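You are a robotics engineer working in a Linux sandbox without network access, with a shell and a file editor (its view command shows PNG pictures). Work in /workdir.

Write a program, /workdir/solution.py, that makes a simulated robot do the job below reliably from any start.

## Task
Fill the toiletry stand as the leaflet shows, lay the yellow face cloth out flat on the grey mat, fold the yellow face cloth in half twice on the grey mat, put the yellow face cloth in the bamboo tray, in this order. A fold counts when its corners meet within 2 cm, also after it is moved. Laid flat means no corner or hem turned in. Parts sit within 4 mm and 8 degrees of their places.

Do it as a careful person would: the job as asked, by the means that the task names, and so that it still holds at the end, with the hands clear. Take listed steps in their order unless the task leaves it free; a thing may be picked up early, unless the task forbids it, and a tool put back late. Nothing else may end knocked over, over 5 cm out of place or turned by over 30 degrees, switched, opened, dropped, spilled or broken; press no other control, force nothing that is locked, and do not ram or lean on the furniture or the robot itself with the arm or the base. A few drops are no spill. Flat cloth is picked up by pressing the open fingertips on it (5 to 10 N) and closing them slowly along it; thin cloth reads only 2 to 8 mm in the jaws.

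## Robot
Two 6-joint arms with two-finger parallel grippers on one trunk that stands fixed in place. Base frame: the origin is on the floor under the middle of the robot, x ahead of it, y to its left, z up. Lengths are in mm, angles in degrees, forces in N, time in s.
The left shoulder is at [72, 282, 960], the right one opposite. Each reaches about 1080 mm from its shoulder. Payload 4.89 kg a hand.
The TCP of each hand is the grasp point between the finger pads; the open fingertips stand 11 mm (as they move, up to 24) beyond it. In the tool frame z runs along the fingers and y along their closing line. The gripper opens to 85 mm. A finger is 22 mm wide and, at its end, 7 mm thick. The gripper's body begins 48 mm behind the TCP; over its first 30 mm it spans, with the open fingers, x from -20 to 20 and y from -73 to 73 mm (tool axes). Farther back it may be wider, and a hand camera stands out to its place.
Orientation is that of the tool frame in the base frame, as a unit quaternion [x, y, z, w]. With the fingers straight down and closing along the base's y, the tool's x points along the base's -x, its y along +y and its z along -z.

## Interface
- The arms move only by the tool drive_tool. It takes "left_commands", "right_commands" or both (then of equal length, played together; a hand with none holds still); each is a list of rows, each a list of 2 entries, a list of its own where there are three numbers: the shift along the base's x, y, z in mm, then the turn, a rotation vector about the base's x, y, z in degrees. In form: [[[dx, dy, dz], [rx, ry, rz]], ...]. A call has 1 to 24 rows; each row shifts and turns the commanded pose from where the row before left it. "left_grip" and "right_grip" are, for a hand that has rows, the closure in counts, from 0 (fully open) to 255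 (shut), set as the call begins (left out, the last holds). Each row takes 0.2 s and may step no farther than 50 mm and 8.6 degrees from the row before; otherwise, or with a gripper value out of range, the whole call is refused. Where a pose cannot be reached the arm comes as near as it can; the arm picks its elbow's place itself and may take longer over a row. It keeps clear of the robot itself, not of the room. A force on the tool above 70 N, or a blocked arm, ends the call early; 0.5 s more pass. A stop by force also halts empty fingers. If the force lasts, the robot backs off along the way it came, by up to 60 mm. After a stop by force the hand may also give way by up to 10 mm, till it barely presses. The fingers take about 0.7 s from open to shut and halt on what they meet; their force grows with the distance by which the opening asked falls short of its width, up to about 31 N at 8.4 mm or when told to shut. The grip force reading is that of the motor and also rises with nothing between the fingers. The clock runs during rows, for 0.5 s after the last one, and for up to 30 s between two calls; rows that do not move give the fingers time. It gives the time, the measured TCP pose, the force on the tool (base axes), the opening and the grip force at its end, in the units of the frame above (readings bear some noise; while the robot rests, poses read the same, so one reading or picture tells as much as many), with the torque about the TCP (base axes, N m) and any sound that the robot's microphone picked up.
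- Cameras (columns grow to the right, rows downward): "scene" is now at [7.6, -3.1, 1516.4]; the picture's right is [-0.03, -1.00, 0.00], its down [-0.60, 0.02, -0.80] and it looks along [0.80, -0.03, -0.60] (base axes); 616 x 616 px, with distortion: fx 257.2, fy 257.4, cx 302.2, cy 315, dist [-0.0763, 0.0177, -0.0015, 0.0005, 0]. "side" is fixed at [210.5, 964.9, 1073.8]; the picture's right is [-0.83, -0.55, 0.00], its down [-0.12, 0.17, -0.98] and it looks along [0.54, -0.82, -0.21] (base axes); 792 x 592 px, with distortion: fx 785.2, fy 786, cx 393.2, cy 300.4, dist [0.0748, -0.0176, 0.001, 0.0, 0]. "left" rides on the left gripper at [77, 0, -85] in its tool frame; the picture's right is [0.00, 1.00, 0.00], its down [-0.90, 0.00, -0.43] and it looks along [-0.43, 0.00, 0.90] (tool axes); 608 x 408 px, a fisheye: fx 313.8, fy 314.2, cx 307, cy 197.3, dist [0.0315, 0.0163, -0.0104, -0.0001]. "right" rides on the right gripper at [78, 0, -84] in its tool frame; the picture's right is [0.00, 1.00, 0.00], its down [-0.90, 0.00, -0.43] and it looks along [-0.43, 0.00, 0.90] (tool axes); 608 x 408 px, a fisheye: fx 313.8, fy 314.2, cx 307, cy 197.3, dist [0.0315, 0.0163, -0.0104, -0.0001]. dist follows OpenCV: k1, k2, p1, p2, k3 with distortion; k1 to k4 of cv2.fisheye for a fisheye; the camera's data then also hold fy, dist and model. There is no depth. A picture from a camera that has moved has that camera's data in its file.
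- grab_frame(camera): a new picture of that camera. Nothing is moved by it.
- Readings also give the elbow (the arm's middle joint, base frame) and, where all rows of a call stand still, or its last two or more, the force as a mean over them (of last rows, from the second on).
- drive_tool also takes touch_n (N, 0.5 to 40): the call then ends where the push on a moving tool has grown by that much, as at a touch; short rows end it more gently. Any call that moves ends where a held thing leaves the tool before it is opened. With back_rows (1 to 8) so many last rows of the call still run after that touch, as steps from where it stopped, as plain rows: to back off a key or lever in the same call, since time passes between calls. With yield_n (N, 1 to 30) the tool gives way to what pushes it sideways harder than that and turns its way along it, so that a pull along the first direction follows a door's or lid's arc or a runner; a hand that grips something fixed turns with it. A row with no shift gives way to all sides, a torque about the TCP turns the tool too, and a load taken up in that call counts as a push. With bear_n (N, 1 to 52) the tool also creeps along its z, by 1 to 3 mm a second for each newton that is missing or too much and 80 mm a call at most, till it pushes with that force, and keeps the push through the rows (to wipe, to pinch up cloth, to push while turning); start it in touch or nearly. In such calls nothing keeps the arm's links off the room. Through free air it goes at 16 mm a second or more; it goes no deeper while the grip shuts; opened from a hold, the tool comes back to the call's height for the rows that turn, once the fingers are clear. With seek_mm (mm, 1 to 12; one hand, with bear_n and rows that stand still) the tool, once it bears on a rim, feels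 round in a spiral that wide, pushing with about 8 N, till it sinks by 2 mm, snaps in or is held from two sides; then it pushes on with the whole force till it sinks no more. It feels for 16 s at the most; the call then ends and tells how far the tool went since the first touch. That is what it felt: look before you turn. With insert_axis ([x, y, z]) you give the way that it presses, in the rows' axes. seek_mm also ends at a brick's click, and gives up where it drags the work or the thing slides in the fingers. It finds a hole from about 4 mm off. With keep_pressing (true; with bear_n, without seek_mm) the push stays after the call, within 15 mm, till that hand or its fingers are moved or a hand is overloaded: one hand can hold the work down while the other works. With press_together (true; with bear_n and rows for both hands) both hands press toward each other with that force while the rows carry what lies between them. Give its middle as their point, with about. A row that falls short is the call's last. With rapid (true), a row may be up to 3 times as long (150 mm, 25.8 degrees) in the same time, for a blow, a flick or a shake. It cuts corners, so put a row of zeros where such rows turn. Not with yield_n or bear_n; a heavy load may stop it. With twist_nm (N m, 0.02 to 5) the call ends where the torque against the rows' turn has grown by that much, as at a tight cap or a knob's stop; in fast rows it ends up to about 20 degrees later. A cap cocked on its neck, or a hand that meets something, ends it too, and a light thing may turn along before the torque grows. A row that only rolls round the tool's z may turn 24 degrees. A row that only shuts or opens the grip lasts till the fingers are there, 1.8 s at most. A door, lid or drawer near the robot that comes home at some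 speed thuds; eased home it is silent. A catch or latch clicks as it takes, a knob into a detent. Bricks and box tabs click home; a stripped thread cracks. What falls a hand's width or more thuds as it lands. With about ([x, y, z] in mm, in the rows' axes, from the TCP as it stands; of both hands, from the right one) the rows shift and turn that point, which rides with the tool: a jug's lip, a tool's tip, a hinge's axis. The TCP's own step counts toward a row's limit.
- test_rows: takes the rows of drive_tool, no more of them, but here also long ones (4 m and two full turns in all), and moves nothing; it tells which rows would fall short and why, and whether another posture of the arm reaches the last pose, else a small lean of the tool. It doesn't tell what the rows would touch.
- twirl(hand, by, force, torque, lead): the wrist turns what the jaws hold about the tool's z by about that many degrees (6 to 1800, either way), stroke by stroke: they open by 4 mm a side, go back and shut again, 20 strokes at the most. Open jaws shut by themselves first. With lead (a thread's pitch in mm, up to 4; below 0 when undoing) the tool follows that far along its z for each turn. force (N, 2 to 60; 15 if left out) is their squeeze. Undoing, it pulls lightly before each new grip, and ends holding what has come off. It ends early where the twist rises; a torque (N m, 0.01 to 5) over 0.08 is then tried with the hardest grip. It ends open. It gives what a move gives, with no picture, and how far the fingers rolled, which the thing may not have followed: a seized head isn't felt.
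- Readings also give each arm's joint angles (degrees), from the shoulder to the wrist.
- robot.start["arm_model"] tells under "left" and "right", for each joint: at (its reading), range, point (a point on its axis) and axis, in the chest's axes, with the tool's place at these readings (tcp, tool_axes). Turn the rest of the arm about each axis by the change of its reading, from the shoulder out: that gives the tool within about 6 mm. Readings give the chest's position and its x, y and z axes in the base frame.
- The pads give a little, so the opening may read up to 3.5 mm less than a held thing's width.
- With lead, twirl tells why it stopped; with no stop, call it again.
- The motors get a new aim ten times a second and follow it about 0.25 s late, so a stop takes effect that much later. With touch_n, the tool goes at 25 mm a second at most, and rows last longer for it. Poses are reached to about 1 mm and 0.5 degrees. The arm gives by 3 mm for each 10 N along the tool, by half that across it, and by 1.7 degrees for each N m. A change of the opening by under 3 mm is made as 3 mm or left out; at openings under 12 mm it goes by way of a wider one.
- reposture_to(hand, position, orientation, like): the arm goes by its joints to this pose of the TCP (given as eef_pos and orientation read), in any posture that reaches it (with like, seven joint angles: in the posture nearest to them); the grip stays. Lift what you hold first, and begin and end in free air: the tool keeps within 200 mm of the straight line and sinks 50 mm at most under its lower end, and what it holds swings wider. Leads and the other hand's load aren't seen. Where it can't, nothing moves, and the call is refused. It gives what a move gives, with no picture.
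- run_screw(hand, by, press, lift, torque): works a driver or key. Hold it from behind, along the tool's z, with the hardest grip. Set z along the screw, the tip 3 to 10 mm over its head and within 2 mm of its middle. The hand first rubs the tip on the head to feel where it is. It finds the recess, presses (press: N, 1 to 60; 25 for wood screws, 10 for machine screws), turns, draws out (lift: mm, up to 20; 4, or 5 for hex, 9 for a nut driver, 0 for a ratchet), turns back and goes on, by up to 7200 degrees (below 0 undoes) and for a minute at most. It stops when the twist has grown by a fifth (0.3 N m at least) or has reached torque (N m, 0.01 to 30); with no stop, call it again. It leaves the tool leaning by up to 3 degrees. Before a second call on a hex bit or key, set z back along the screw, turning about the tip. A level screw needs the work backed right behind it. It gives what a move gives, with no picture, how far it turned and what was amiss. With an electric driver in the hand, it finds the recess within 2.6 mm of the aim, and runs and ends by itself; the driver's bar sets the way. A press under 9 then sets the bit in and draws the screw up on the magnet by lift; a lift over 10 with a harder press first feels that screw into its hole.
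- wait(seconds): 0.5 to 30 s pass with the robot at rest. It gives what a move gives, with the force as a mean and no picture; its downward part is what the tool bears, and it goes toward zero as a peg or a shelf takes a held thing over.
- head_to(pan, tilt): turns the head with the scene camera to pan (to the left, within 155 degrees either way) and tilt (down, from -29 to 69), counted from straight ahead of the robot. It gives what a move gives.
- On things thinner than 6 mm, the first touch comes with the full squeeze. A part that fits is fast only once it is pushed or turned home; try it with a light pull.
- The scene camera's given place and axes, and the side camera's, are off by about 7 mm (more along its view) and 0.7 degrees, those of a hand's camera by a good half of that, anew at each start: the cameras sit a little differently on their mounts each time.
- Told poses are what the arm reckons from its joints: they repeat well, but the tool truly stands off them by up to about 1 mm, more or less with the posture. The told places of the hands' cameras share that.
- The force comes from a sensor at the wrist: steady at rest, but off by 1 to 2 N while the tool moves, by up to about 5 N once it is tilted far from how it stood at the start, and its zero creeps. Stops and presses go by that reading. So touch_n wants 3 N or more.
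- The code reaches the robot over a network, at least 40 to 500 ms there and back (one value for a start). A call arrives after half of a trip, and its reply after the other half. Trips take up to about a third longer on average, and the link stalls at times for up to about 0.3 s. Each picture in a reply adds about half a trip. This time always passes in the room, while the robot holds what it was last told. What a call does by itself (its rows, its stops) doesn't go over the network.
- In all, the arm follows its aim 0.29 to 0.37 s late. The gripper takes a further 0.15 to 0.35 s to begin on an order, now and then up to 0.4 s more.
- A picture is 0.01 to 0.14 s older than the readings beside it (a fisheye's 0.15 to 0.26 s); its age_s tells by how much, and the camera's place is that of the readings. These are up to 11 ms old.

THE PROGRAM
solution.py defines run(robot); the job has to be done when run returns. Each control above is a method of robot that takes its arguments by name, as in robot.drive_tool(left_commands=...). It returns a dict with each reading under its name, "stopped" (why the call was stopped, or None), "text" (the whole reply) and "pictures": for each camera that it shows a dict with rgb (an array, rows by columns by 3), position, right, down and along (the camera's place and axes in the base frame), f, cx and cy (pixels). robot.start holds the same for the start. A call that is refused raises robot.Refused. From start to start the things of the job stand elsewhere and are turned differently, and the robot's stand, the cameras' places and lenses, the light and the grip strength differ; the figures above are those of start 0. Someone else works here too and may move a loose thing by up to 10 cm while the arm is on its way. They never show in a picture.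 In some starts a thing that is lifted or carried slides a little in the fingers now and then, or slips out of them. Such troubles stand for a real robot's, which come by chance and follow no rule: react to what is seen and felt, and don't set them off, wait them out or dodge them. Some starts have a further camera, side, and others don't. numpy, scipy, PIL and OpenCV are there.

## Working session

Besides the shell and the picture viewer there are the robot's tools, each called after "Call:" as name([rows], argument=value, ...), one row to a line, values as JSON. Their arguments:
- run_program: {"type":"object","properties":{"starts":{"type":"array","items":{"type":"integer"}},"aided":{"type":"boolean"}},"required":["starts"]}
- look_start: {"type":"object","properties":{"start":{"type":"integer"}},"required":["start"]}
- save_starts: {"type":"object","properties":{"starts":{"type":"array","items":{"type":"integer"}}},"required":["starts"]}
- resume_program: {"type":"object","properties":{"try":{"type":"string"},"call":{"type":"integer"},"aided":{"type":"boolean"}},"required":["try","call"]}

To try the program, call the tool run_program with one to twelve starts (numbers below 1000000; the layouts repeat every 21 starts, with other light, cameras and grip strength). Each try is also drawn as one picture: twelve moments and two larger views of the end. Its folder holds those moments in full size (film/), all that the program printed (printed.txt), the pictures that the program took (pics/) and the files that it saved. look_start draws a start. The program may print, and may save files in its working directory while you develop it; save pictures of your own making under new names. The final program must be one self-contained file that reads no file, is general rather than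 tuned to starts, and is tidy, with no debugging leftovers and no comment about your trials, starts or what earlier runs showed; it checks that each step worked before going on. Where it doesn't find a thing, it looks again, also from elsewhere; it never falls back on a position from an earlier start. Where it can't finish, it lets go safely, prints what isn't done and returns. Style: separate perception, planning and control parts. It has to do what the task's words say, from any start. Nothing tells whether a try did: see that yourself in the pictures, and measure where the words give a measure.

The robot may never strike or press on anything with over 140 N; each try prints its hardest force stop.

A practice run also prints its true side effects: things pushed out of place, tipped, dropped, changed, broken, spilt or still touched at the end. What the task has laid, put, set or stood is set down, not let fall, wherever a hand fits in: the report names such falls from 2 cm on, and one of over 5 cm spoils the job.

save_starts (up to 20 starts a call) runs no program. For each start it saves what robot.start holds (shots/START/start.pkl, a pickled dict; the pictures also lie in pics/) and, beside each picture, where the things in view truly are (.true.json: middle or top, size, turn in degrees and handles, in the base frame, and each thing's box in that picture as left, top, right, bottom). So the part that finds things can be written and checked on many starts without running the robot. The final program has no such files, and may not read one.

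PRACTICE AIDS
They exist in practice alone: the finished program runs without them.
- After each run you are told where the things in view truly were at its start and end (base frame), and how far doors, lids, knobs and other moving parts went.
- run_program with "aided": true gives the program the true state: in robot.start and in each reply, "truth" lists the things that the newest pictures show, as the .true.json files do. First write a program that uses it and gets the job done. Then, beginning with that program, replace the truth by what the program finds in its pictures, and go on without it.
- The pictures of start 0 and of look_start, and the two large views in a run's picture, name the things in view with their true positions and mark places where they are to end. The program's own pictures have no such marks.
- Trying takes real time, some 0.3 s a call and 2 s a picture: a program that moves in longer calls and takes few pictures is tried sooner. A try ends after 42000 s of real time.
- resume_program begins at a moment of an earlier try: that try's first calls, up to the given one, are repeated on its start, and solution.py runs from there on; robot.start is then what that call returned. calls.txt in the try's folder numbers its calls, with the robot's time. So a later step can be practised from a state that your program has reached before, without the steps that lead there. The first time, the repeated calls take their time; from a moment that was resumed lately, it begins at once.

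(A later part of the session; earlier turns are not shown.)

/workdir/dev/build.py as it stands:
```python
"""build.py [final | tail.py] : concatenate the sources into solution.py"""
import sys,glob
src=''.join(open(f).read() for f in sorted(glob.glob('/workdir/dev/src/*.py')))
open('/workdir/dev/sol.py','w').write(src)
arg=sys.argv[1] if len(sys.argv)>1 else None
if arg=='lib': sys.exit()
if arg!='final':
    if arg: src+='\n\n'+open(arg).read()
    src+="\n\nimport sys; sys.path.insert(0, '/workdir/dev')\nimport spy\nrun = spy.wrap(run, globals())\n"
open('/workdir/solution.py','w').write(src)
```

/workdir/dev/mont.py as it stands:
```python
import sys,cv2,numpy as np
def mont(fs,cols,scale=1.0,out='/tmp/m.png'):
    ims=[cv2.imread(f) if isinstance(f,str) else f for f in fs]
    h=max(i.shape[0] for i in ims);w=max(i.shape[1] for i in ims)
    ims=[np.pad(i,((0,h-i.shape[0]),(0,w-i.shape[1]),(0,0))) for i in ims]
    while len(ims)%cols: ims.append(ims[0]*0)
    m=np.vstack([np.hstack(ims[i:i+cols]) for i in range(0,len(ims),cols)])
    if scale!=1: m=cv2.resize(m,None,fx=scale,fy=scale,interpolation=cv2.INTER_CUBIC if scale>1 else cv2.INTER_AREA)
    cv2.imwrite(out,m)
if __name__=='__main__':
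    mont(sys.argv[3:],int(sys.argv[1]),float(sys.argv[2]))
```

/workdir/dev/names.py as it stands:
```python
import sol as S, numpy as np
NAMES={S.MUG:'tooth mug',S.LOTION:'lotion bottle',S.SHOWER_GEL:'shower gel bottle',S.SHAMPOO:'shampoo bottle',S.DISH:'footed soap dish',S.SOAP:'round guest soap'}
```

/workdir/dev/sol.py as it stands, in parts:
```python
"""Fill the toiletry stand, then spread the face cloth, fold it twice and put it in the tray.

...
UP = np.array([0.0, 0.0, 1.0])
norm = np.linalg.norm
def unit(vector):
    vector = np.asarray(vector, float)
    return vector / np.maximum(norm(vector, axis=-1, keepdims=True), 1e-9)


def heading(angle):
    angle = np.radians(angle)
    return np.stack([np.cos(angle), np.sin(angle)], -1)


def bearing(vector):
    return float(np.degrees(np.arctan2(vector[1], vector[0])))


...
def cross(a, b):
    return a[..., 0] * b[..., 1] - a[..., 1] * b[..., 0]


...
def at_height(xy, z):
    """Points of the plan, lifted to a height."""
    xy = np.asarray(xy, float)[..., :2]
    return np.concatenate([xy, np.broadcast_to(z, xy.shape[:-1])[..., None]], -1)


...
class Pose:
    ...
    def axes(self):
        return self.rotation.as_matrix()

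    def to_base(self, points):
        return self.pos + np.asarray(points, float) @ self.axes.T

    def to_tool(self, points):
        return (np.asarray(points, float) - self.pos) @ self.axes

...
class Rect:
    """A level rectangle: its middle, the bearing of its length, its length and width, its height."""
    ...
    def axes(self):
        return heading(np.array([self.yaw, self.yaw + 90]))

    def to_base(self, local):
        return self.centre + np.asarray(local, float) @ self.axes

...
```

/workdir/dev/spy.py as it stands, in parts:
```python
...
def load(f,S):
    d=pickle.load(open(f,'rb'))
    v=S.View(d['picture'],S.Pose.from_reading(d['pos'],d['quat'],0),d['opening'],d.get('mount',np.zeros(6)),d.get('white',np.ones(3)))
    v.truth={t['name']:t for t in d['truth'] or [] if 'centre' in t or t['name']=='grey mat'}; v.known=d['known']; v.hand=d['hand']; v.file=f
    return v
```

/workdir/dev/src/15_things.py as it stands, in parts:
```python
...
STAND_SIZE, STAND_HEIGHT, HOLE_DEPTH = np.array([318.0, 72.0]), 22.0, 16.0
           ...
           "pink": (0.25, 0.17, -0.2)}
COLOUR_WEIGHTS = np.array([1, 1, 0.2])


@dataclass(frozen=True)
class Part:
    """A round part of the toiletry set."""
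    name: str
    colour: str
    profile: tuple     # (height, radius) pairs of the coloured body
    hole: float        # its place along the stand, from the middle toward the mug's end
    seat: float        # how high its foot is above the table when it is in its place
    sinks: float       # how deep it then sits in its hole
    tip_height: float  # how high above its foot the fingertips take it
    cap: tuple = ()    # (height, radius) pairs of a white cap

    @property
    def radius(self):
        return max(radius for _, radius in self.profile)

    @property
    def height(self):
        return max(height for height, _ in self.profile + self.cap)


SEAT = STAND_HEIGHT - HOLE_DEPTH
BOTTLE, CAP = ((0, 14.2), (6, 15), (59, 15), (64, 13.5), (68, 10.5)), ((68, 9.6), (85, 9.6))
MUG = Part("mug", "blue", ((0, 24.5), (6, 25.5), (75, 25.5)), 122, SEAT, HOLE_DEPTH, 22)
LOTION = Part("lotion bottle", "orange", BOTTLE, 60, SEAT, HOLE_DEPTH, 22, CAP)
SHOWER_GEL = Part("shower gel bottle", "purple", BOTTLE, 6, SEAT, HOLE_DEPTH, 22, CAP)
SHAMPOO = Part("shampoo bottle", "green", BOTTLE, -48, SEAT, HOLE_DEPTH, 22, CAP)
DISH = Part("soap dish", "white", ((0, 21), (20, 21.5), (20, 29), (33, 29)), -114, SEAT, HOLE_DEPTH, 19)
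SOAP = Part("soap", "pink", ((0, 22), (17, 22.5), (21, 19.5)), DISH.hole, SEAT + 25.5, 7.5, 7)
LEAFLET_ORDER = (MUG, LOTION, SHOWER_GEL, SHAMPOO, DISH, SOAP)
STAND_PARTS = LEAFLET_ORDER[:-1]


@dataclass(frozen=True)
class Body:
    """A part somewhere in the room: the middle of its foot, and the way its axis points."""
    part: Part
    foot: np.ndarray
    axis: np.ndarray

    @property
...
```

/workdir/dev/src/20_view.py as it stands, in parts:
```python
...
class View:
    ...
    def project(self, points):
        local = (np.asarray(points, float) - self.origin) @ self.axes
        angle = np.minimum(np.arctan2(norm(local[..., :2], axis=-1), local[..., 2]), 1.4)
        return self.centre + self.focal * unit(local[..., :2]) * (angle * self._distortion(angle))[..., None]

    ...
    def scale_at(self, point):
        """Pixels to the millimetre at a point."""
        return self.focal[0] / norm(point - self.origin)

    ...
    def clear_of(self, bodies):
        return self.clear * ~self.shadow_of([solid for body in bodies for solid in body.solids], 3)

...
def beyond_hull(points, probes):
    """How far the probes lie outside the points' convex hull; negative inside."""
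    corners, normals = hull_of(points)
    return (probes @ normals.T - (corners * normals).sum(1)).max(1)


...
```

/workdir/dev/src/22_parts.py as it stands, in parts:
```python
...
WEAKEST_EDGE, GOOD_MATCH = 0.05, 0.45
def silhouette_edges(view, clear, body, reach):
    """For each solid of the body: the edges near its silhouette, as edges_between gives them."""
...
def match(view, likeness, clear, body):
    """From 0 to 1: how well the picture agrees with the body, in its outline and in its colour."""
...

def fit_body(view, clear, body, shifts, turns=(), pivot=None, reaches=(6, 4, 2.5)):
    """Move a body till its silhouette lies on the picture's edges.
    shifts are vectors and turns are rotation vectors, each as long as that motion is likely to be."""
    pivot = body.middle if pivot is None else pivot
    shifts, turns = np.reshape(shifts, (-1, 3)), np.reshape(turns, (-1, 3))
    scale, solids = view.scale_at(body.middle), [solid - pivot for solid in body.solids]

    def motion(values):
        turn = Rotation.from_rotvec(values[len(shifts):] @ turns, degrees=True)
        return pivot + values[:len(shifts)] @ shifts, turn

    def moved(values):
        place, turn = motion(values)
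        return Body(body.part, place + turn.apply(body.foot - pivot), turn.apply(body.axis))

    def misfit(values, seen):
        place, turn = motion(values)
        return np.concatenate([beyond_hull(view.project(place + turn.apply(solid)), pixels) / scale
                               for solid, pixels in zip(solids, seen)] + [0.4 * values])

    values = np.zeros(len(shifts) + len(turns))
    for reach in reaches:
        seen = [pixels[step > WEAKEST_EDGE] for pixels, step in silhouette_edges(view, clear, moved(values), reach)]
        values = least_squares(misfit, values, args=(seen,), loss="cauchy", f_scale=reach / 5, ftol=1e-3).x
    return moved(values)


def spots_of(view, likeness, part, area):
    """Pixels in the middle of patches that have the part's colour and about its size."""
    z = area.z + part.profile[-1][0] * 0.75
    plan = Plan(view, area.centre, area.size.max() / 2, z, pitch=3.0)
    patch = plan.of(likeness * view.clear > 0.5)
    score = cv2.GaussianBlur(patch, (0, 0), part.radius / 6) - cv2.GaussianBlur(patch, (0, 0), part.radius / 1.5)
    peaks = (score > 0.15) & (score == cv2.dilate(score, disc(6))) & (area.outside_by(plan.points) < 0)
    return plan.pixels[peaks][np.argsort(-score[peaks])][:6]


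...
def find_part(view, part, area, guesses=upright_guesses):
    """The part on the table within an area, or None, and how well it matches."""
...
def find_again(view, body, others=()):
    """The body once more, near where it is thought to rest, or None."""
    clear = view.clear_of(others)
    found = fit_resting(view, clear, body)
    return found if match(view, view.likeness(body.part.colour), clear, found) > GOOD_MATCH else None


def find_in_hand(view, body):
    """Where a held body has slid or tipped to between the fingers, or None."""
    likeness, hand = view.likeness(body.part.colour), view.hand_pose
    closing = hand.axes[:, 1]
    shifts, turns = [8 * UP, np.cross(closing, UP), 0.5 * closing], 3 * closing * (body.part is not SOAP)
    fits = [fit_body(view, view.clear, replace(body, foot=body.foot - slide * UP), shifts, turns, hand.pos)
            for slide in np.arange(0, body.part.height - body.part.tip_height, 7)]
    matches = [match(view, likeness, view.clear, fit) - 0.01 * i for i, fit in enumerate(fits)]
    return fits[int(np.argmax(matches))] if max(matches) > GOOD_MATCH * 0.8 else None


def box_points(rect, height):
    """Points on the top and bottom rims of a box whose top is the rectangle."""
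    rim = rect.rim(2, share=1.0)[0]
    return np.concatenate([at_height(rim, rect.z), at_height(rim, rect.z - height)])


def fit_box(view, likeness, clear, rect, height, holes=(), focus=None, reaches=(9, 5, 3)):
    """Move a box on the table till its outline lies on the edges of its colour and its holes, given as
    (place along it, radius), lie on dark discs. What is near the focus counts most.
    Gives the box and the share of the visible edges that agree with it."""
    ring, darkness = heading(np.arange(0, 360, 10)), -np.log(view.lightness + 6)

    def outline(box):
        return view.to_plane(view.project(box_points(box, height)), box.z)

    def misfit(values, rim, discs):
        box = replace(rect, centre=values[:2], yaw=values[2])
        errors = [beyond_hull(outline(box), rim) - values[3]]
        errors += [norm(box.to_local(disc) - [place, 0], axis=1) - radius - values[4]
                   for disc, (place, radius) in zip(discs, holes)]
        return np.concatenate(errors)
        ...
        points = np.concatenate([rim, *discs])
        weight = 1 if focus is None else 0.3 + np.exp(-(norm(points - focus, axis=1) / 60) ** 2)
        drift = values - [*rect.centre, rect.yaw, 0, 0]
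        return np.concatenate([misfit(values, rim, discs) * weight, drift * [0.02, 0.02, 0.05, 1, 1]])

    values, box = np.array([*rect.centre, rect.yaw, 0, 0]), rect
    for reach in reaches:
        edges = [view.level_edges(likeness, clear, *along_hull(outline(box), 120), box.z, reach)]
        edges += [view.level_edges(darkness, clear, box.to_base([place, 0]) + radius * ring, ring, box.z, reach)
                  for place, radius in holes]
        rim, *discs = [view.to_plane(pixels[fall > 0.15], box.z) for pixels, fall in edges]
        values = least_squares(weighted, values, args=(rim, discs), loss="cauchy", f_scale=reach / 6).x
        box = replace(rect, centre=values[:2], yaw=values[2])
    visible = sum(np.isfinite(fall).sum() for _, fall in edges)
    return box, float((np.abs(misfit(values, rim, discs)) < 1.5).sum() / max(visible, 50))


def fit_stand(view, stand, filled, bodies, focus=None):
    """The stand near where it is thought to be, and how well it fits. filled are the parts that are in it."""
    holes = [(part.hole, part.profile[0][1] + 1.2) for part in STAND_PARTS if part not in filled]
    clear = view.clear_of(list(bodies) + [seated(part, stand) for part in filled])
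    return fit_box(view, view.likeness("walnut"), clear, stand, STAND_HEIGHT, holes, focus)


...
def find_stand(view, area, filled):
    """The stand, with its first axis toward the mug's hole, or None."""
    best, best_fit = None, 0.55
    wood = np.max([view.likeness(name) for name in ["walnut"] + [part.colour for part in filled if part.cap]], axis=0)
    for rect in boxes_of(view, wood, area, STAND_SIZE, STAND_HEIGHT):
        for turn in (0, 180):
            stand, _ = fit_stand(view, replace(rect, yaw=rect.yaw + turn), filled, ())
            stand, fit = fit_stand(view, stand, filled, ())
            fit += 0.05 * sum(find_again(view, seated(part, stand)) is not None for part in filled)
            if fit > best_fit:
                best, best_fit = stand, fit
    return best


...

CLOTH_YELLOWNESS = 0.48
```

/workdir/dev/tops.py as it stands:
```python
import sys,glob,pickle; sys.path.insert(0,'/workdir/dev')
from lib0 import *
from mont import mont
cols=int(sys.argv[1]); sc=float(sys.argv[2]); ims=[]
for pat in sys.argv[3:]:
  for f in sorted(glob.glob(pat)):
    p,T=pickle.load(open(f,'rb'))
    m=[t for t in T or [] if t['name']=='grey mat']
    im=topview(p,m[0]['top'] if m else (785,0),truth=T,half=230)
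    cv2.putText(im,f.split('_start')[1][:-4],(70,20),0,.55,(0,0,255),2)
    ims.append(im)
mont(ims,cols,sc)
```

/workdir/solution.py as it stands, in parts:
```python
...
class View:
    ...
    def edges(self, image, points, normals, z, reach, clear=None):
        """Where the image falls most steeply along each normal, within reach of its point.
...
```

```bash
cd /workdir && cat runs/008_start3/solution.py; echo -------; cat runs/020_start3/solution.py; echo ------; cat summ.py
```

```text
import sys; sys.path.insert(0,'/workdir/dev')
from cl0 import *
def spread(r,m,chord,outward,away):
    """both hands hold; chord = distance; outward = bearing of outward normal"""
    L,R=r.cmd['left'],r.cmd['right']
    d=L.pos[:2]-R.pos[:2]; mid=(L.pos[:2]+R.pos[:2])/2
    turn=wrap(90-bearing(d))
    def both(x,z,f=1.,c=None):
        c=np.array([x,m[1]]) if c is None else c
        e=heading(bearing(d)+turn*f)*chord/2
        return {'left':Pose([*(c+e),z],np.clip(L.yaw+turn*f,-170,140)),'right':Pose([*(c-e),z],np.clip(R.yaw+turn*f,-140,170))}
    def run(seq,**kw):
        return r.path({h:[s[h] for s in seq] for h in HANDS},**kw)
    x0=m[0]-200 if away else m[0]+80
    run([both(0,860,0,mid),both(0,980,.5,(mid+[m[0]-60,m[1]])/2),both(m[0]-100,1110),both(x0,1110)],step=30,hold=2)
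    for h in HANDS: r.show('hang',h)
    r.cloth(); r.look('side')
    if away: seq=[both(m[0]-200,1050),both(m[0]-130,1020),both(m[0]+40,850),both(m[0]+110,790),both(m[0]+135,774)]
    else: seq=[both(m[0]+70,1060),both(m[0]-20,970),both(m[0]-130,840),both(m[0]-175,778)]
    run(seq,step=25)
    for h in HANDS: r.show('laid',h)
    r.cloth(); r.look('side')
    r.grip(list(HANDS),counts(40),rows=2)
    r.path({h:[r.cmd[h].up(30),r.cmd[h].up(120)] for h in HANDS},step=20); r.cloth()
def survey(r,m,tag,right_away=True):
    w={'left':[Pose([m[0]-110,m[1]+10,1120],0,(6,0))]}
    if right_away: w['right']=[Pose([m[0]-180,m[1]-420,1000])]
    r.path(w,grip={'left':0})
    p=r.look('left',tag); o=outline(p,m); T=tips(o); print(tag,T); return o,T
def run(robot):
    r = Rig(robot); h='right'
    C = r.cloth(); mat=np.array(r.thing('grey mat')['top']); m=mat[:2]
    c=np.array(r.thing('yellow face cloth')['centre'])
    away=Pose([560,m[1]+420,1100])
    r.path({h:[Pose([c[0]-90,c[1],950])],'left':[away]})
    o=outline(r.look('right','heap'),c); T=tips(o); print(T)
    A=min(T,key=lambda t:np.linalg.norm(t.pos-C[3,:2]))
    pinch(r,{h:pinch_pose(h,A,(-1,0))})
    P=r.cmd[h]; u=heading(-105)
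    y2=P.yaw+wrap(bearing(u)-bearing(-A.inward)); top=m+[-10,120]
    r.go(h,Pose([850,-280,1000],P.yaw),Pose([750,-150,1170],P.yaw+20),Pose([*top,1150],y2),step=35,hold=2); r.show('hang',h); r.cloth()
    r.go(h,Pose([*(top+u*90),1020],y2),Pose([*(top+u*230),880],y2),Pose([*(top+u*350),820],y2),step=25); r.show('laid',h)
    o,T=survey(r,m,'kite',False); r.cloth()
    a=r.cmd[h].pos[:2]
    far=max(T,key=lambda t:np.linalg.norm(t.pos-a)); ax=unit(far.pos-a)
    cand=[t for t in T if 200<np.linalg.norm(t.pos-a)<345 and t is not far]
    E=max(cand,key=lambda t:abs(cross(ax,t.pos-a))-4*t.blunt-.5*t.angle); print('E',E)
    P=pinch_pose('left',E,(1,-.5) if E.pos[0]>m[0] else (-1,0))
    chord=np.hypot(np.linalg.norm(P.pos[:2]-a),35)
    pinch(r,{'left':P})
    spread(r,m,chord,0,False)
    for it in range(2):
        o,T=survey(r,m,f'spread{it}')
        best=None
        for i,a in enumerate(T):
          for b in T:
            if a is b: continue
            L=np.linalg.norm(a.pos-b.pos); hi,lo=bow(o,a,b)
            if not 200<L<345 or hi>35: continue
            n=unit(b.pos-a.pos); out=np.array([n[1],-n[0]])
            sc=abs(a.angle-90)+abs(b.angle-90)+3*(a.blunt+b.blunt)+.5*abs(L-295)+hi-lo-25*out[0]
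            if best is None or sc<best[0]: best=(sc,a,b,out)
        sc,a,b,out=best; print('pair',best)
        if a.pos[1]<b.pos[1]: a,b=b,a
        PS={'left':pinch_pose('left',a,(.3,-1)),'right':pinch_pose('right',b,(-.3,-1))}
        r.path({h:[PS[h].up(130)] for h in HANDS})
        pinch(r,PS)
        spread(r,m,np.linalg.norm(PS['left'].pos-PS['right'].pos),0,True)
    survey(r,m,'end')
-------
import sys; sys.path.insert(0,'/workdir/dev')
from cl0 import *
def run(robot):
    r = Rig(robot); r.look('left'); V=variant()
    C = r.cloth(); m=np.array([785.,0])
    e=np.array([0,1.]); inw=np.array([-1.,0])
    def go(*seq,**kw): return r.path({h:[s[h] for s in seq] for h in HANDS},**kw)
    G={'left':C[0,:2]-e*(16+V['s'])-inw*V['gl'],'right':C[3,:2]+e*(16-V['s'])-inw*V['gr']}
    S={h:r.cmd[h] for h in HANDS}
    seq=[]
    for f,z,l in ((.05,25,0),(.2,65,0),(.5,95,10),(.8,70,25),(.95,35,30),(1,5,30)):
        seq.append({h:Pose([*(S[h].pos[:2]+f*(G[h]-S[h].pos[:2])-[23*np.sin(np.radians(l)),0]),770+z],S[h].yaw,(l,0)) for h in HANDS})
    go(*seq,step=20)
    r.grip(list(HANDS),counts(25),rows=1); r.cloth()
    r.path({h:[r.cmd[h].shifted([-15,0,25]),r.cmd[h].shifted([-30,0,120])] for h in HANDS},step=20); r.cloth()
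    o,T=survey(r,m,'fold1'); C=r.cloth(); print('FOLD1',C[1]-C[0],C[2]-C[3])
    def near(p): return min(T,key=lambda t:np.linalg.norm(t.apex-p)).apex
    w=V['w']
    a=near([640,140])*w+near([770,140])*(1-w); b=near([640,-140])*w+near([770,-140])*(1-w); print(a,b)
    op=V['op']
    d=unit(b-a); P=tip_pose([*(a+d*(op/2-6)),754],wrap(bearing(d)+90),d*V['ln'])
    r.go('left',P.up(130))
    pinch3(r,{'left':P},opening=op); r.cloth()
    S=r.cmd['left']; G=b-d*V['g']; seq=[]; s=S.pos[:2]+S.R[:2,2]*23; L=30
    for f,z,l in ((.05,25,6),(.2,65,0),(.5,100,-L/3),(.8,75,-L*.8),(.95,40,-L),(1,16,-L)):
        seq.append(tip_pose([*(s+f*(G-s)),748+z],S.yaw,d*l))
    r.go('left',*seq,step=20); r.show('folded','left'); r.cloth()
    r.grip('left',counts(30),rows=1); r.cloth()
    r.go('left',r.cmd['left'].shifted([*d*15,25]),r.cmd['left'].shifted([*d*30,120]),step=20); r.cloth()
    o,T=survey(r,m,'fold2'); C=r.cloth(); r.look('side'); spread(C)
    h='right'
    tray=np.array([733,-317.]); ty=6
    r.go('left',Pose([600,300,1100]))
    d=heading(45); op=V['op3']; ext=97
    a=near([640,-125]); print(a)
    P=tip_pose([*(a+d*(op/2-2)),760],-45,d*14)
    r.go(h,P.up(130))
    pinch3(r,{h:P},opening=op,mid=26); r.look('side'); spread(r.cloth())
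    S=r.cmd[h]; s=S.pos[:2]+S.R[:2,2]*23; L=ext*2-45+10
    r.go(h,tip_pose([*(s+d*L*.15),748+L*.5],S.yaw),tip_pose([*(s+d*L*.55),748+L*.95],S.yaw),tip_pose([*(s+d*L*.7),748+L+50],S.yaw),step=20,hold=1)
    d=heading(45+ty); yaw=S.yaw+ty; t=tray+d*ext; G=tray-d*(ext-45)
    r.go(h,tip_pose([*(t-d*25),751+L+45],yaw),step=25,hold=1); r.cloth()
    seq=[tip_pose([*(t-d*25+f*(G-t+d*25)),751+z],yaw,d*l) for f,z,l in ((0,L*.92,0),(.25,L*.75,5),(.6,L*.45,15),(.9,L*.17,25),(1,10,25))]
    r.go(h,*seq,step=15); r.show('laid',h); r.cloth()
    r.grip(h,counts(40),rows=1); r.cloth()
    r.go(h,r.cmd[h].shifted([*-d*10,25]),r.cmd[h].shifted([*-d*20,120]),step=20); r.cloth()
    r.go(h,Pose([tray[0]-50,tray[1],950]),grip=0); r.look(h,'tray'); spread(r.cloth()); r.look('side')
------
import json,glob,pickle
for s in range(40):
    T={}
    for f in glob.glob(f'shots/{s}/pics/*.true.json'):
        for t in json.load(open(f))['things']:
            T[t['name']+('_top' if 'top' in t else '')]=t
    d=pickle.load(open(f'shots/{s}/start.pkl','rb'))
    print('==',s,list(d['pictures']),d['left_eef_pos'],d['right_eef_pos'],d['head pan, tilt'],d['chest position'])
    if s<21:
      for k,t in sorted(T.items()):
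        print('   ',k,{a:b for a,b in t.items() if a not in('name','box','tilt')})
```

```bash
cd /workdir/dev && python3 tops.py 5 0.7 '/workdir/runs/008_start*/v*kite.pkl' '/workdir/runs/008_start*/v*spread0.pkl' && python3 - <<'E'
import cv2
print(cv2.imread('/tmp/m.png').shape)
E
```

```text
(966, 1610, 3)
```

View /tmp/m.png

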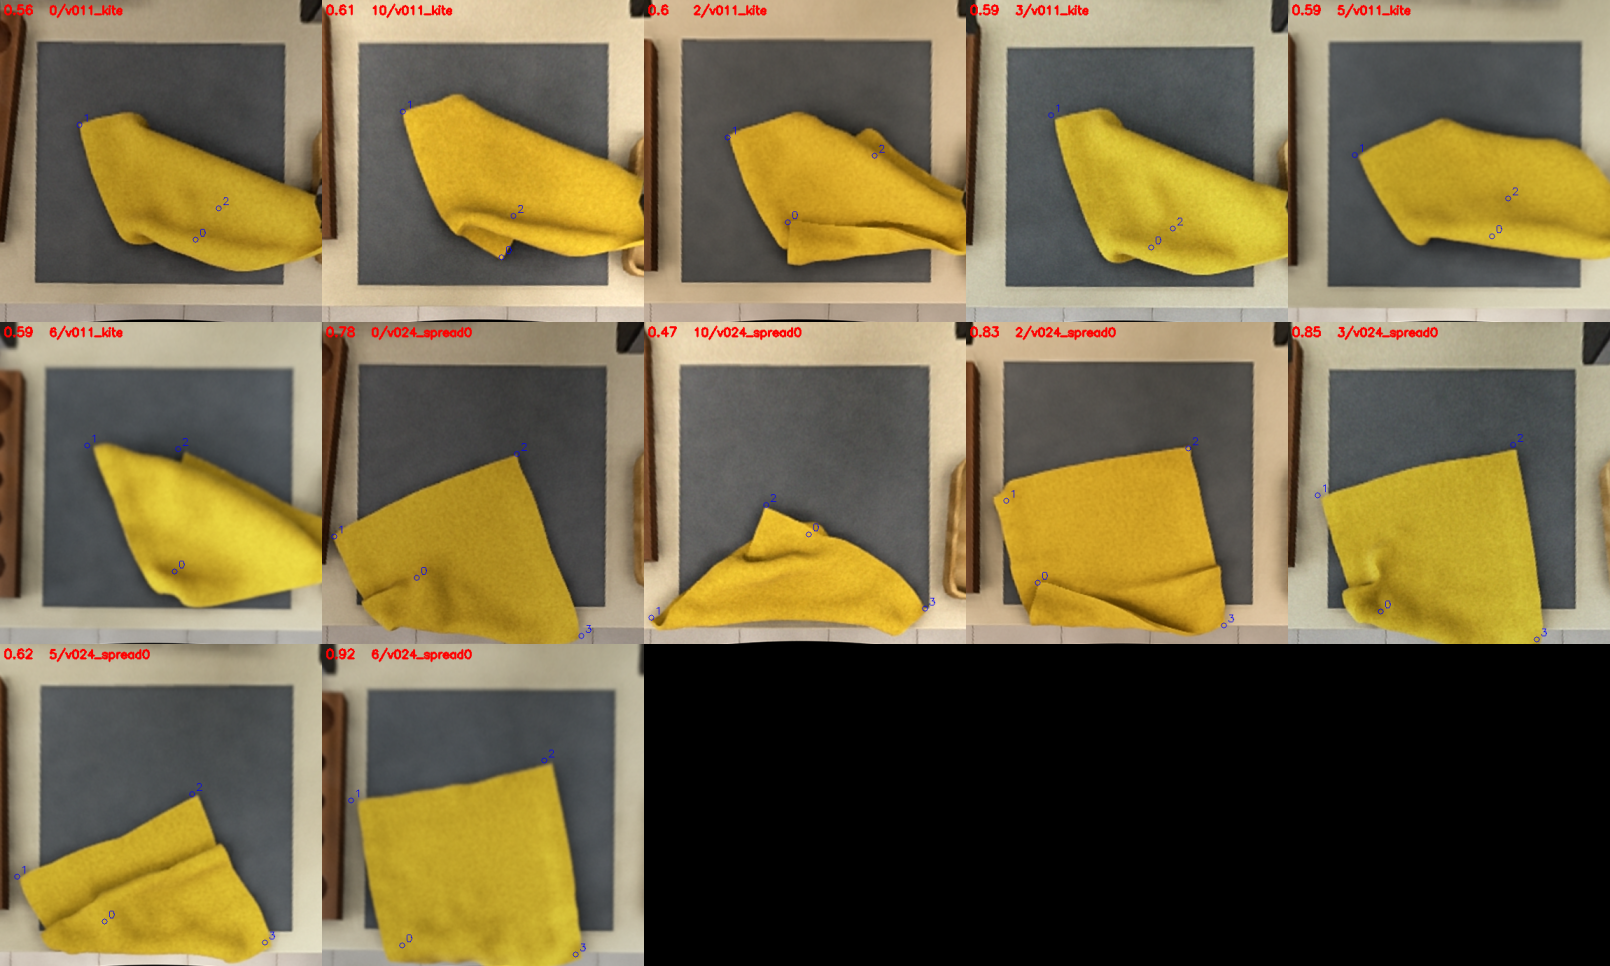

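```bash
cd /workdir/dev && cat > draw.py <<'E'
import cv2,numpy as np,sol as S
def pic(v,bodies=(),polys=(),txt=None,clear=False):
    im=cv2.cvtColor(v.picture['rgb'],cv2.COLOR_RGB2BGR).copy()
    if clear: im[v.clear<.5]//=2
    for k,b in enumerate(bodies):
        if b is None: continue
        for s in b.solids: cv2.polylines(im,[(cv2.convexHull(v.project(s).astype(np.float32))*16).astype(np.int32)],True,[(0,0,255),(0,255,0),(255,0,255)][k%3],1,cv2.LINE_AA,4)
    for p in polys: cv2.polylines(im,[(v.project(p)*16).astype(np.int32)],True,(255,255,0),1,cv2.LINE_AA,4)
    cv2.putText(im,txt or v.file.split('_start')[-1][:-4],(5,18),0,.55,(0,0,255),2)
    return im
E
python3 - <<'E'
import glob,sol as S,spy,numpy as np
from names import *
from draw import pic
from mont import mont
ims=[]
for run in ('/workdir/runs/021_start0','/workdir/runs/021_start9'):
    V=[spy.load(f,S) for f in sorted(glob.glob(run+'/v*.pkl'))][17:]
    for k in (0,1,4,5):
        p=S.LEAFLET_ORDER[k]; v=V[8*k+4]; c=np.array(v.known[NAMES[p]]['centre'],float)
        b=S.Body(p,c-[0,0,p.height/2],S.UP)
        ims.append(pic(v,[b],clear=True)[60:,130:480])
mont(ims,4,1.1)
E
```

```text
(no output)
```

View /tmp/m.png

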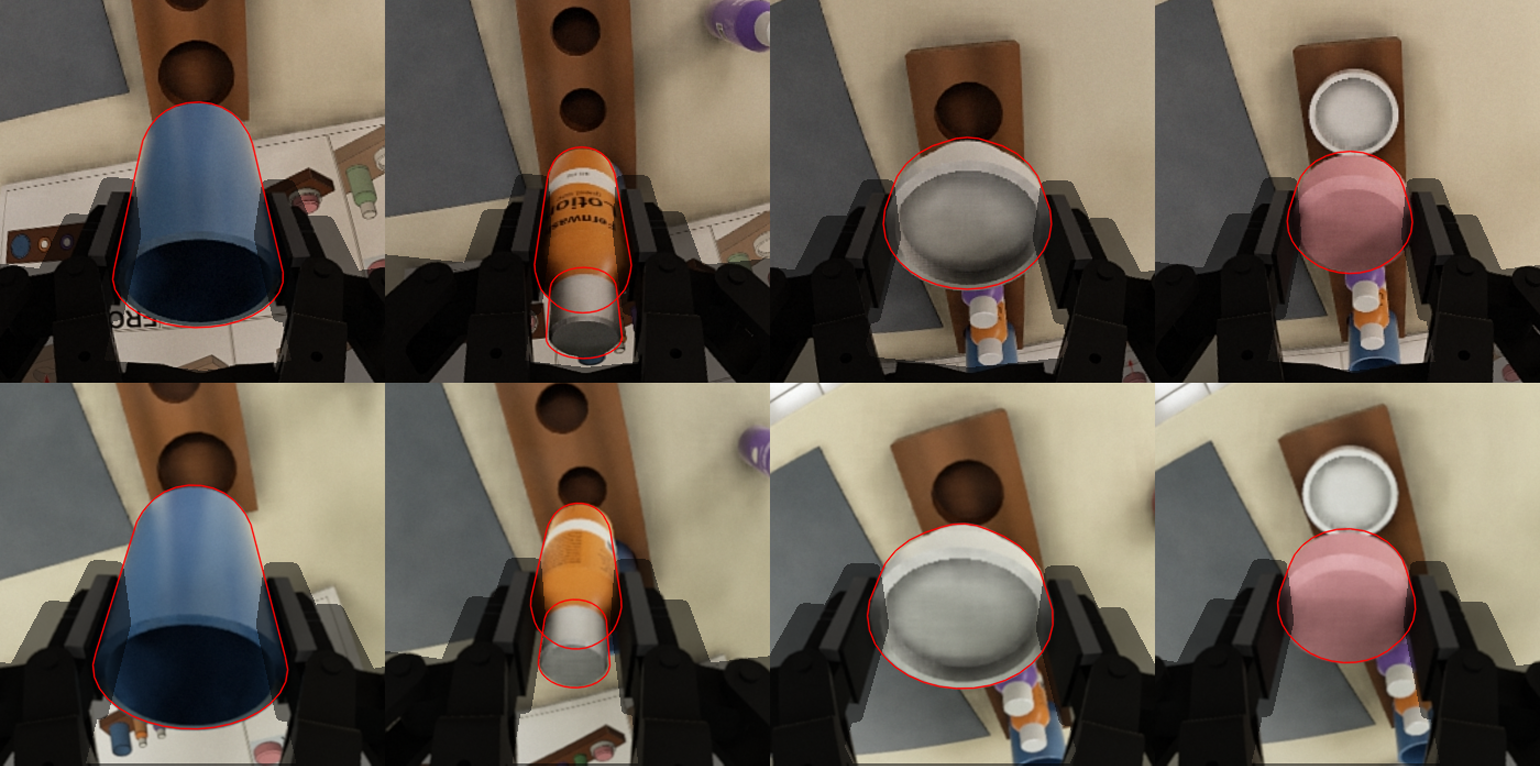

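```bash
cd /workdir/dev && python3 - <<'E'
import re
s=open('src/22_parts.py').read()
old=s[s.index('def fit_body('):s.index('def spots_of(')]
new='''def fit_body(view, clear, body, shifts, turns=(), reaches=(6, 4, 2.5)):
    """Move a body till its silhouette lies on the picture's edges.
    shifts are vectors and turns are rotation vectors, each as long as that motion is likely to be."""
    shifts, turns = np.reshape(shifts, (-1, 3)), np.reshape(turns, (-1, 3))
    scale, solids = view.scale_at(body.middle), [solid - body.middle for solid in body.solids]

    def motion(values):
        turn = Rotation.from_rotvec(values[len(shifts):] @ turns, degrees=True)
        return body.middle + values[:len(shifts)] @ shifts, turn

    def moved(values):
        place, turn = motion(values)
        return replace(body, foot=place + turn.apply(body.foot - body.middle), axis=turn.apply(body.axis))

    def misfit(values, seen):
        place, turn = motion(values)
        return np.concatenate([beyond_hull(view.project(place + turn.apply(solid)), pixels) / scale
                               for solid, pixels in zip(solids, seen)] + [0.4 * values])

    values = np.zeros(len(shifts) + len(turns))
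    for reach in reaches:
        seen = [pixels[step > WEAKEST_EDGE] for pixels, step in silhouette_edges(view, clear, moved(values), reach)]
        values = least_squares(misfit, values, args=(seen,), loss="cauchy", f_scale=reach / 5, ftol=1e-3).x
    return moved(values)


'''
s=s.replace(old,new)
old=s[s.index('def find_in_hand('):s.index('def box_points(')]
new='''def find_in_hand(view, body):
    """The held body, which may have slid up or down between the fingers, or None."""
    likeness = view.likeness(body.part.colour)
    slides = sorted(np.arange(-6, body.part.height - body.part.tip_height, 6), key=abs)
    fits = [fit_body(view, view.clear, body.moved(-slide * UP), 8 * UP, reaches=(4, 2.5)) for slide in slides]
    matches = [match(view, likeness, view.clear, fit) - 0.01 * i for i, fit in enumerate(fits)]
    return fits[int(np.argmax(matches))] if max(matches) > GOOD_MATCH else None


def find_seated(view, part, stand, others=()):
    """The part if it sits in its place in the stand, else None."""
    clear, place = view.clear_of(others), seated(part, stand)
    found = fit_body(view, clear, place, 3 * np.eye(3)[:2], reaches=(3.5, 2.5))
    agrees = match(view, view.likeness(part.colour), clear, found) > GOOD_MATCH
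    return found if agrees and norm(found.foot - place.foot) < 5 else None


'''
s=s.replace(old,new)
s=s.replace("sum(find_again(view, seated(part, stand)) is not None for part in filled)","sum(find_seated(view, part, stand) is not None for part in filled)")
s=s.replace("\n\nCLOTH_YELLOWNESS = 0.48\n","")
open('src/22_parts.py','w').write(s)
s=open('src/15_things.py').read()
s=s.replace('COLOUR_WEIGHTS = np.array([1, 1, 0.2])\n','COLOUR_WEIGHTS = np.array([1, 1, 0.2])\nCLOTH_YELLOWNESS = 0.48\n')
old=s[s.index('@dataclass(frozen=True)\nclass Body'):]
new='''@dataclass(frozen=True)
class Body:
    """A part somewhere in the room: the middle of its foot, the way its axis points, and how much of
    its height is hidden in a hole."""
    part: Part
    foot: np.ndarray
    axis: np.ndarray
    hidden: float = 0.0

    @property
    def solids(self):
        """Points on the coloured body and, if there is one, on the cap."""
        across = unit(np.cross(self.axis, [0.6, 0.8, 0.1]))
        ring = heading(np.arange(0, 360, 12)) @ [across, np.cross(self.axis, across)]
        return [np.concatenate([self.foot + max(height, self.hidden) * self.axis + radius * ring
                                for height, radius in profile])
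                for profile in (self.part.profile, self.part.cap) if profile]

    @property
    def middle(self):
        return self.foot + self.axis * self.part.height / 2

    @property
    def top(self):
        return max(solid[:, 2].max() for solid in self.solids)

    @property
    def tilt(self):
        return float(np.degrees(np.arccos(np.clip(self.axis[2], -1, 1))))

    def moved(self, shift):
        return replace(self, foot=self.foot + shift)

    def carried(self, old, new):
        """Where it is after the hand that holds it went from one pose to another."""
        return Body(self.part, new.to_base(old.to_tool(self.foot)), new.axes @ old.axes.T @ self.axis)

    def distance_to(self, points):
        along = (points - self.middle) @ self.axis
        across = norm(points - self.middle - along[:, None] * self.axis, axis=1)
        return np.hypot(np.maximum(across - self.part.radius, 0), np.maximum(np.abs(along) - self.part.height / 2, 0))


def standing(part, xy, z):
    return Body(part, at_height(xy, z), UP)


def seated(part, stand):
    """The part in its place in the stand."""
    return Body(part, at_height(stand.to_base([part.hole, 0]), stand.z - STAND_HEIGHT + part.seat), UP, part.sinks)
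'''
s=s.replace(old,new)
open('src/15_things.py','w').write(s)
E
python3 build.py lib
cat > t_parts.py <<'E'
M=[]
def miss(*a): M.append(' '.join(str(x).replace('021_start','').replace('.pkl','') for x in a))
import glob,cv2,sol as S,spy,numpy as np,sys,time
from names import *
from collections import defaultdict
E=defaultdict(list); t0=time.time()
for run in sorted(glob.glob('/workdir/runs/021_start*')):
    fs=sorted(glob.glob(run+'/v*.pkl')); V=[spy.load(f,S) for f in fs]
    m=V[13].known['grey mat']['top']; area=S.Rect(np.array([850,m[1]+200]),0,np.array([700,1000]),740)
    for v in V[13:15]:
        for p,n in NAMES.items():
            b,q=S.find_part(v,p,area)
            if b is None: miss('',v.file[14:],p.name,n in v.truth)
            elif S.norm((b.middle-v.known[n]['centre'])[:2])>5: miss('off',v.file[14:],p.name,b.middle.round(),v.known[n]['centre'],round(q,2))
    V=V[17:]
    for k,p in enumerate(S.LEAFLET_ORDER):
        g=V[8*k:8*k+8]; n=NAMES[p]; filled=S.LEAFLET_ORDER[:k]
        c=np.array(g[1].known[n]['centre'][:2]); b=S.find_again(g[1],S.standing(p,c+1,740)); key='bottle' if p.cap else p.colour
        if b is None: miss('again',g[1].file[14:]); continue
        e0=S.heading(g[1].hand_pose.yaw)@(b.middle-g[1].known[n]['centre'])[:2]
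        for i in (3,4,5):
            b1=b.carried(g[2].hand_pose,g[i].hand_pose); b2=S.find_in_hand(g[i],b1)
            if b2 is None: miss(' hand',g[i].file[14:],p.name); continue
            E['hand '+key].append(np.r_[b2.middle-g[i].known[n]['centre'],S.match(g[i],g[i].likeness(p.colour),g[i].clear,b2)])
            if i>3:
                t=g[i].known['toiletry stand']; st0=S.Rect(np.array(t['centre'][:2]),t['yaw']+90,S.STAND_SIZE,762); tg=st0.to_base([p.hole,0])
                st,q=S.fit_stand(g[i],S.replace(st0,centre=st0.centre+[3,-3]),filled,[b2],tg)
                E[f'diff{i} '+key].append(np.r_[st.to_base([p.hole,0])-tg-(b2.middle-g[i].known[n]['centre'])[:2],q])
        t=g[7].known['toiletry stand']; st0=S.Rect(np.array(t['centre'][:2]),t['yaw']+90,S.STAND_SIZE,762)
        b=S.find_seated(g[7],p,st0)
        if b is None: miss(' done',g[7].file[14:],p.name)
        else: E['done '+key].append(np.r_[b.middle-g[7].known[n]['centre'],S.match(g[7],g[7].likeness(p.colour),g[7].clear,b)])
np.set_printoptions(precision=1)
print(len(M),*M[:25],sep='\n')
for k,e in sorted(E.items()): e=np.array(e); print(f'{k[:16]:16}',len(e),e.mean(0),'sd',e.std(0),'mx',np.abs(e).max(0), 'min %.2f'%e[:,-1].min())
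print(time.time()-t0)
E
python3 t_parts.py
```

```text
13
 0/v034_survey lotion bottle True
 1/v032_survey mug True
off 1/v034_survey soap [1114. -176.  750.] [614.0, 294.0, 750.0] 0.75
off 12/v034_survey mug [659. 474. 778.] [667.0, 462.0, 777.0] 0.51
 12/v034_survey soap dish True
 done 12/v159_done soap
 15/v032_survey mug True
 15/v032_survey shampoo bottle True
 done 17/v161_done soap
 done 2/v162_done soap
 20/v032_survey mug True
off 20/v034_survey mug [648. 248. 778.] [657.0, 257.0, 777.0] 0.6
 9/v032_survey lotion bottle True
diff4 blue       8 [-0.6 -0.4  1. ] sd [0.4 0.6 0. ] mx [1.3 1.3 1. ] min 0.98
diff4 bottle     24 [-1.   0.3  1. ] sd [0.5 0.7 0. ] mx [2.  2.1 1. ] min 0.96
diff4 pink       8 [0.3 0.2 0.9] sd [0.6 0.9 0.1] mx [1.  1.3 1. ] min 0.72
diff4 white      8 [-1.   0.6  1. ] sd [0.4 0.4 0. ] mx [1.6 1.6 1. ] min 0.95
diff5 blue       8 [-0.7 -0.5  1. ] sd [0.7 0.9 0. ] mx [2.  1.9 1. ] min 0.98
diff5 bottle     24 [-1.2  0.2  1. ] sd [0.5 0.7 0. ] mx [2.1 1.7 1. ] min 0.92
diff5 pink       8 [-0.2  0.3  0.8] sd [0.4 0.8 0.2] mx [0.8 1.2 1. ] min 0.58
diff5 white      8 [-0.6  0.3  1. ] sd [0.3 0.5 0. ] mx [1.  1.3 1. ] min 0.98
done blue        8 [-0.5  0.2 -0.5  1. ] sd [1.  0.3 0.  0. ] mx [1.9 0.6 0.5 1. ] min 0.95
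done bottle      24 [0.2 0.2 0.5 0.7] sd [0.9 0.5 0.  0.1] mx [2.1 1.2 0.5 0.9] min 0.56
done pink        5 [-2.9  1.   0.   0.5] sd [0.4 0.6 0.  0. ] mx [3.5 1.6 0.  0.6] min 0.48
done white       8 [0.1 0.5 0.5 0.8] sd [0.8 0.5 0.  0.1] mx [1.2 1.3 0.5 1. ] min 0.55
hand blue        24 [-0.2  0.5 -2.2  0.9] sd [1.1 0.5 0.5 0.1] mx [2.1 1.6 3.4 1. ] min 0.64
hand bottle      72 [0.5 0.1 0.4 0.7] sd [1.  0.6 1.3 0.1] mx [2.7 1.7 2.3 0.9] min 0.57
hand pink        24 [ 0.6  0.2 -0.3  1. ] sd [1.  0.7 0.6 0. ] mx [2.7 1.4 1.2 1. ] min 0.87
hand white       24 [ 0.5  0.2 -0.6  0.7] sd [1.  0.5 0.9 0.1] mx [2.1 0.9 3.5 0.9] min 0.52
39.3748095035553
```

```bash
cd /workdir/dev && python3 - <<'E'
import glob,sol as S,spy,numpy as np,cv2
from names import *
from draw import pic
from mont import mont
ims=[]
def crop(v,im,c,half=70,sc=3):
    u=v.project(c).astype(int); u=np.clip(u,half,[608-half,408-half]); return cv2.resize(im[u[1]-half:u[1]+half,u[0]-half:u[0]+half],None,fx=sc,fy=sc,interpolation=cv2.INTER_CUBIC)
for run in ('/workdir/runs/021_start0','/workdir/runs/021_start12'):
    V=[spy.load(f,S) for f in sorted(glob.glob(run+'/v*.pkl'))][17:]
    v=V[47]; t=v.known['toiletry stand']; st0=S.Rect(np.array(t['centre'][:2]),t['yaw']+90,S.STAND_SIZE,762)
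    b=S.seated(S.SOAP,st0); print(b.middle,v.known['round guest soap']['centre'])
    ims.append(crop(v,pic(v,[b]),b.middle))
    for k,i in((0,4),(1,4),(4,4)):
        v=V[8*k+i]; t=v.known['toiletry stand']; st0=S.Rect(np.array(t['centre'][:2]),t['yaw']+90,S.STAND_SIZE,762)
        p=S.LEAFLET_ORDER[k]
        polys=[S.at_height(st0.to_base([q.hole,0])+(q.profile[0][1]+1.2)*S.heading(np.arange(0,360,10)),762) for q in S.STAND_PARTS]+[S.at_height(st0.corners,762)]
        ims.append(crop(v,pic(v,[],polys),S.at_height(st0.to_base([p.hole-30,0]),762)))
mont(ims,4,.95)
E
```

```text
[721.1 262.9 782. ] [721.0, 262.0, 782.0]
[736.1 265.  782. ] [735.0, 265.0, 782.0]
```

View /tmp/m.png

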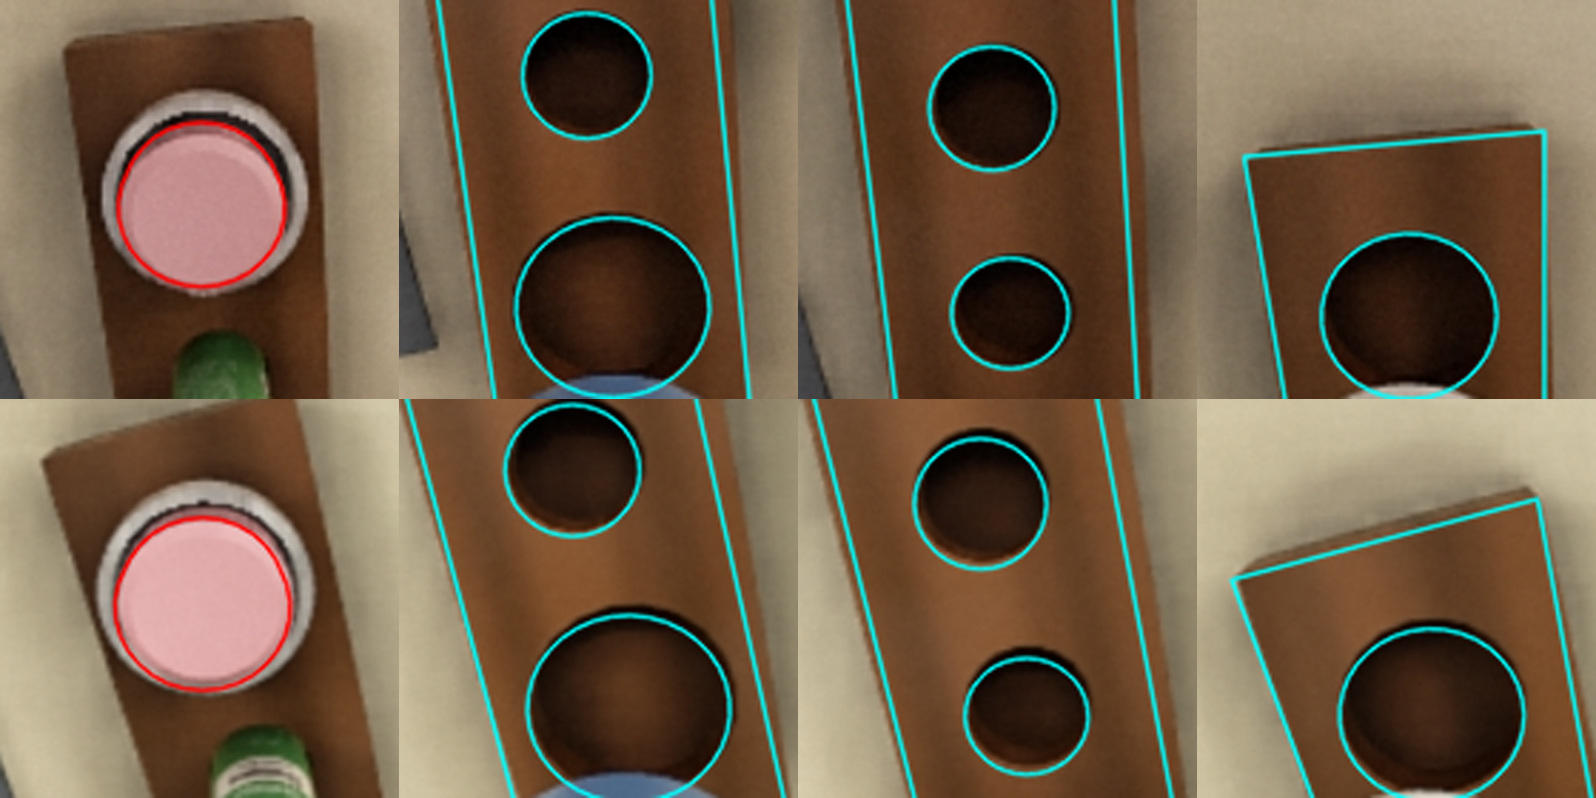

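```bash
cd /workdir/dev && python3 - <<'E'
s=open('src/22_parts.py').read()
s=s.replace('''    ring, darkness = heading(np.arange(0, 360, 10)), -np.log(view.lightness + 6)

''','''    darkness, arc = -np.log(view.lightness + 6), np.arange(-110, 111, 7.5)
    near_rims = [heading(arc + bearing(view.origin[:2] - rect.to_base([place, 0]))) for place, _ in holes]

''')
s=s.replace('''box.to_base([place, 0]) + radius * ring, ring, box.z, reach)
                  for place, radius in holes]''','''box.to_base([place, 0]) + radius * ring, ring, box.z, reach)
                  for (place, radius), ring in zip(holes, near_rims)]''')
open('src/22_parts.py','w').write(s)
s=open('src/15_things.py').read()
s=s.replace('''    return Body(part, at_height(stand.to_base([part.hole, 0]), stand.z - STAND_HEIGHT + part.seat), UP, part.sinks)''','''    foot = at_height(stand.to_base([part.hole, 0]), stand.z - STAND_HEIGHT + part.seat)
    return Body(part, foot, UP, max(0.0, STAND_HEIGHT - part.seat))''')
open('src/15_things.py','w').write(s)
E
python3 build.py lib; python3 t_parts.py | grep -v survey | grep -v '^hand'
```

```text
15
 done 0/v162_done soap
 done 15/v160_done soap
 done 17/v161_done soap
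 done 2/v162_done soap
 done 9/v161_done soap
diff4 blue       8 [-0.7 -0.4  1. ] sd [0.4 0.6 0. ] mx [1.4 1.3 1. ] min 0.99
diff4 bottle     24 [-1.   0.4  1. ] sd [0.5 0.7 0. ] mx [2.  2.1 1. ] min 0.96
diff4 pink       8 [0.3 0.2 0.9] sd [0.6 0.9 0.1] mx [1.  1.3 1. ] min 0.72
diff4 white      8 [-0.8  0.5  1. ] sd [0.4 0.4 0. ] mx [1.3 1.6 1. ] min 0.95
diff5 blue       8 [-0.8 -0.5  1. ] sd [0.7 0.9 0. ] mx [2.1 1.9 1. ] min 0.98
diff5 bottle     24 [-1.2  0.2  1. ] sd [0.5 0.7 0. ] mx [2.1 1.7 1. ] min 0.93
diff5 pink       8 [-0.2  0.3  0.8] sd [0.4 0.8 0.2] mx [0.8 1.2 1. ] min 0.58
diff5 white      8 [-0.8  0.3  1. ] sd [0.3 0.5 0. ] mx [1.2 1.2 1. ] min 0.97
done blue        8 [-0.5  0.2 -0.5  1. ] sd [1.  0.3 0.  0. ] mx [1.9 0.6 0.5 1. ] min 0.95
done bottle      24 [0.2 0.2 0.5 0.7] sd [0.9 0.5 0.  0.1] mx [2.1 1.2 0.5 0.9] min 0.56
done pink        3 [-1.3  0.5  0.   0.7] sd [0.4 0.4 0.  0.1] mx [1.8 1.  0.  0.8] min 0.53
done white       8 [0.1 0.5 0.5 0.8] sd [0.8 0.5 0.  0.1] mx [1.2 1.3 0.5 1. ] min 0.55
41.940199851989746
```

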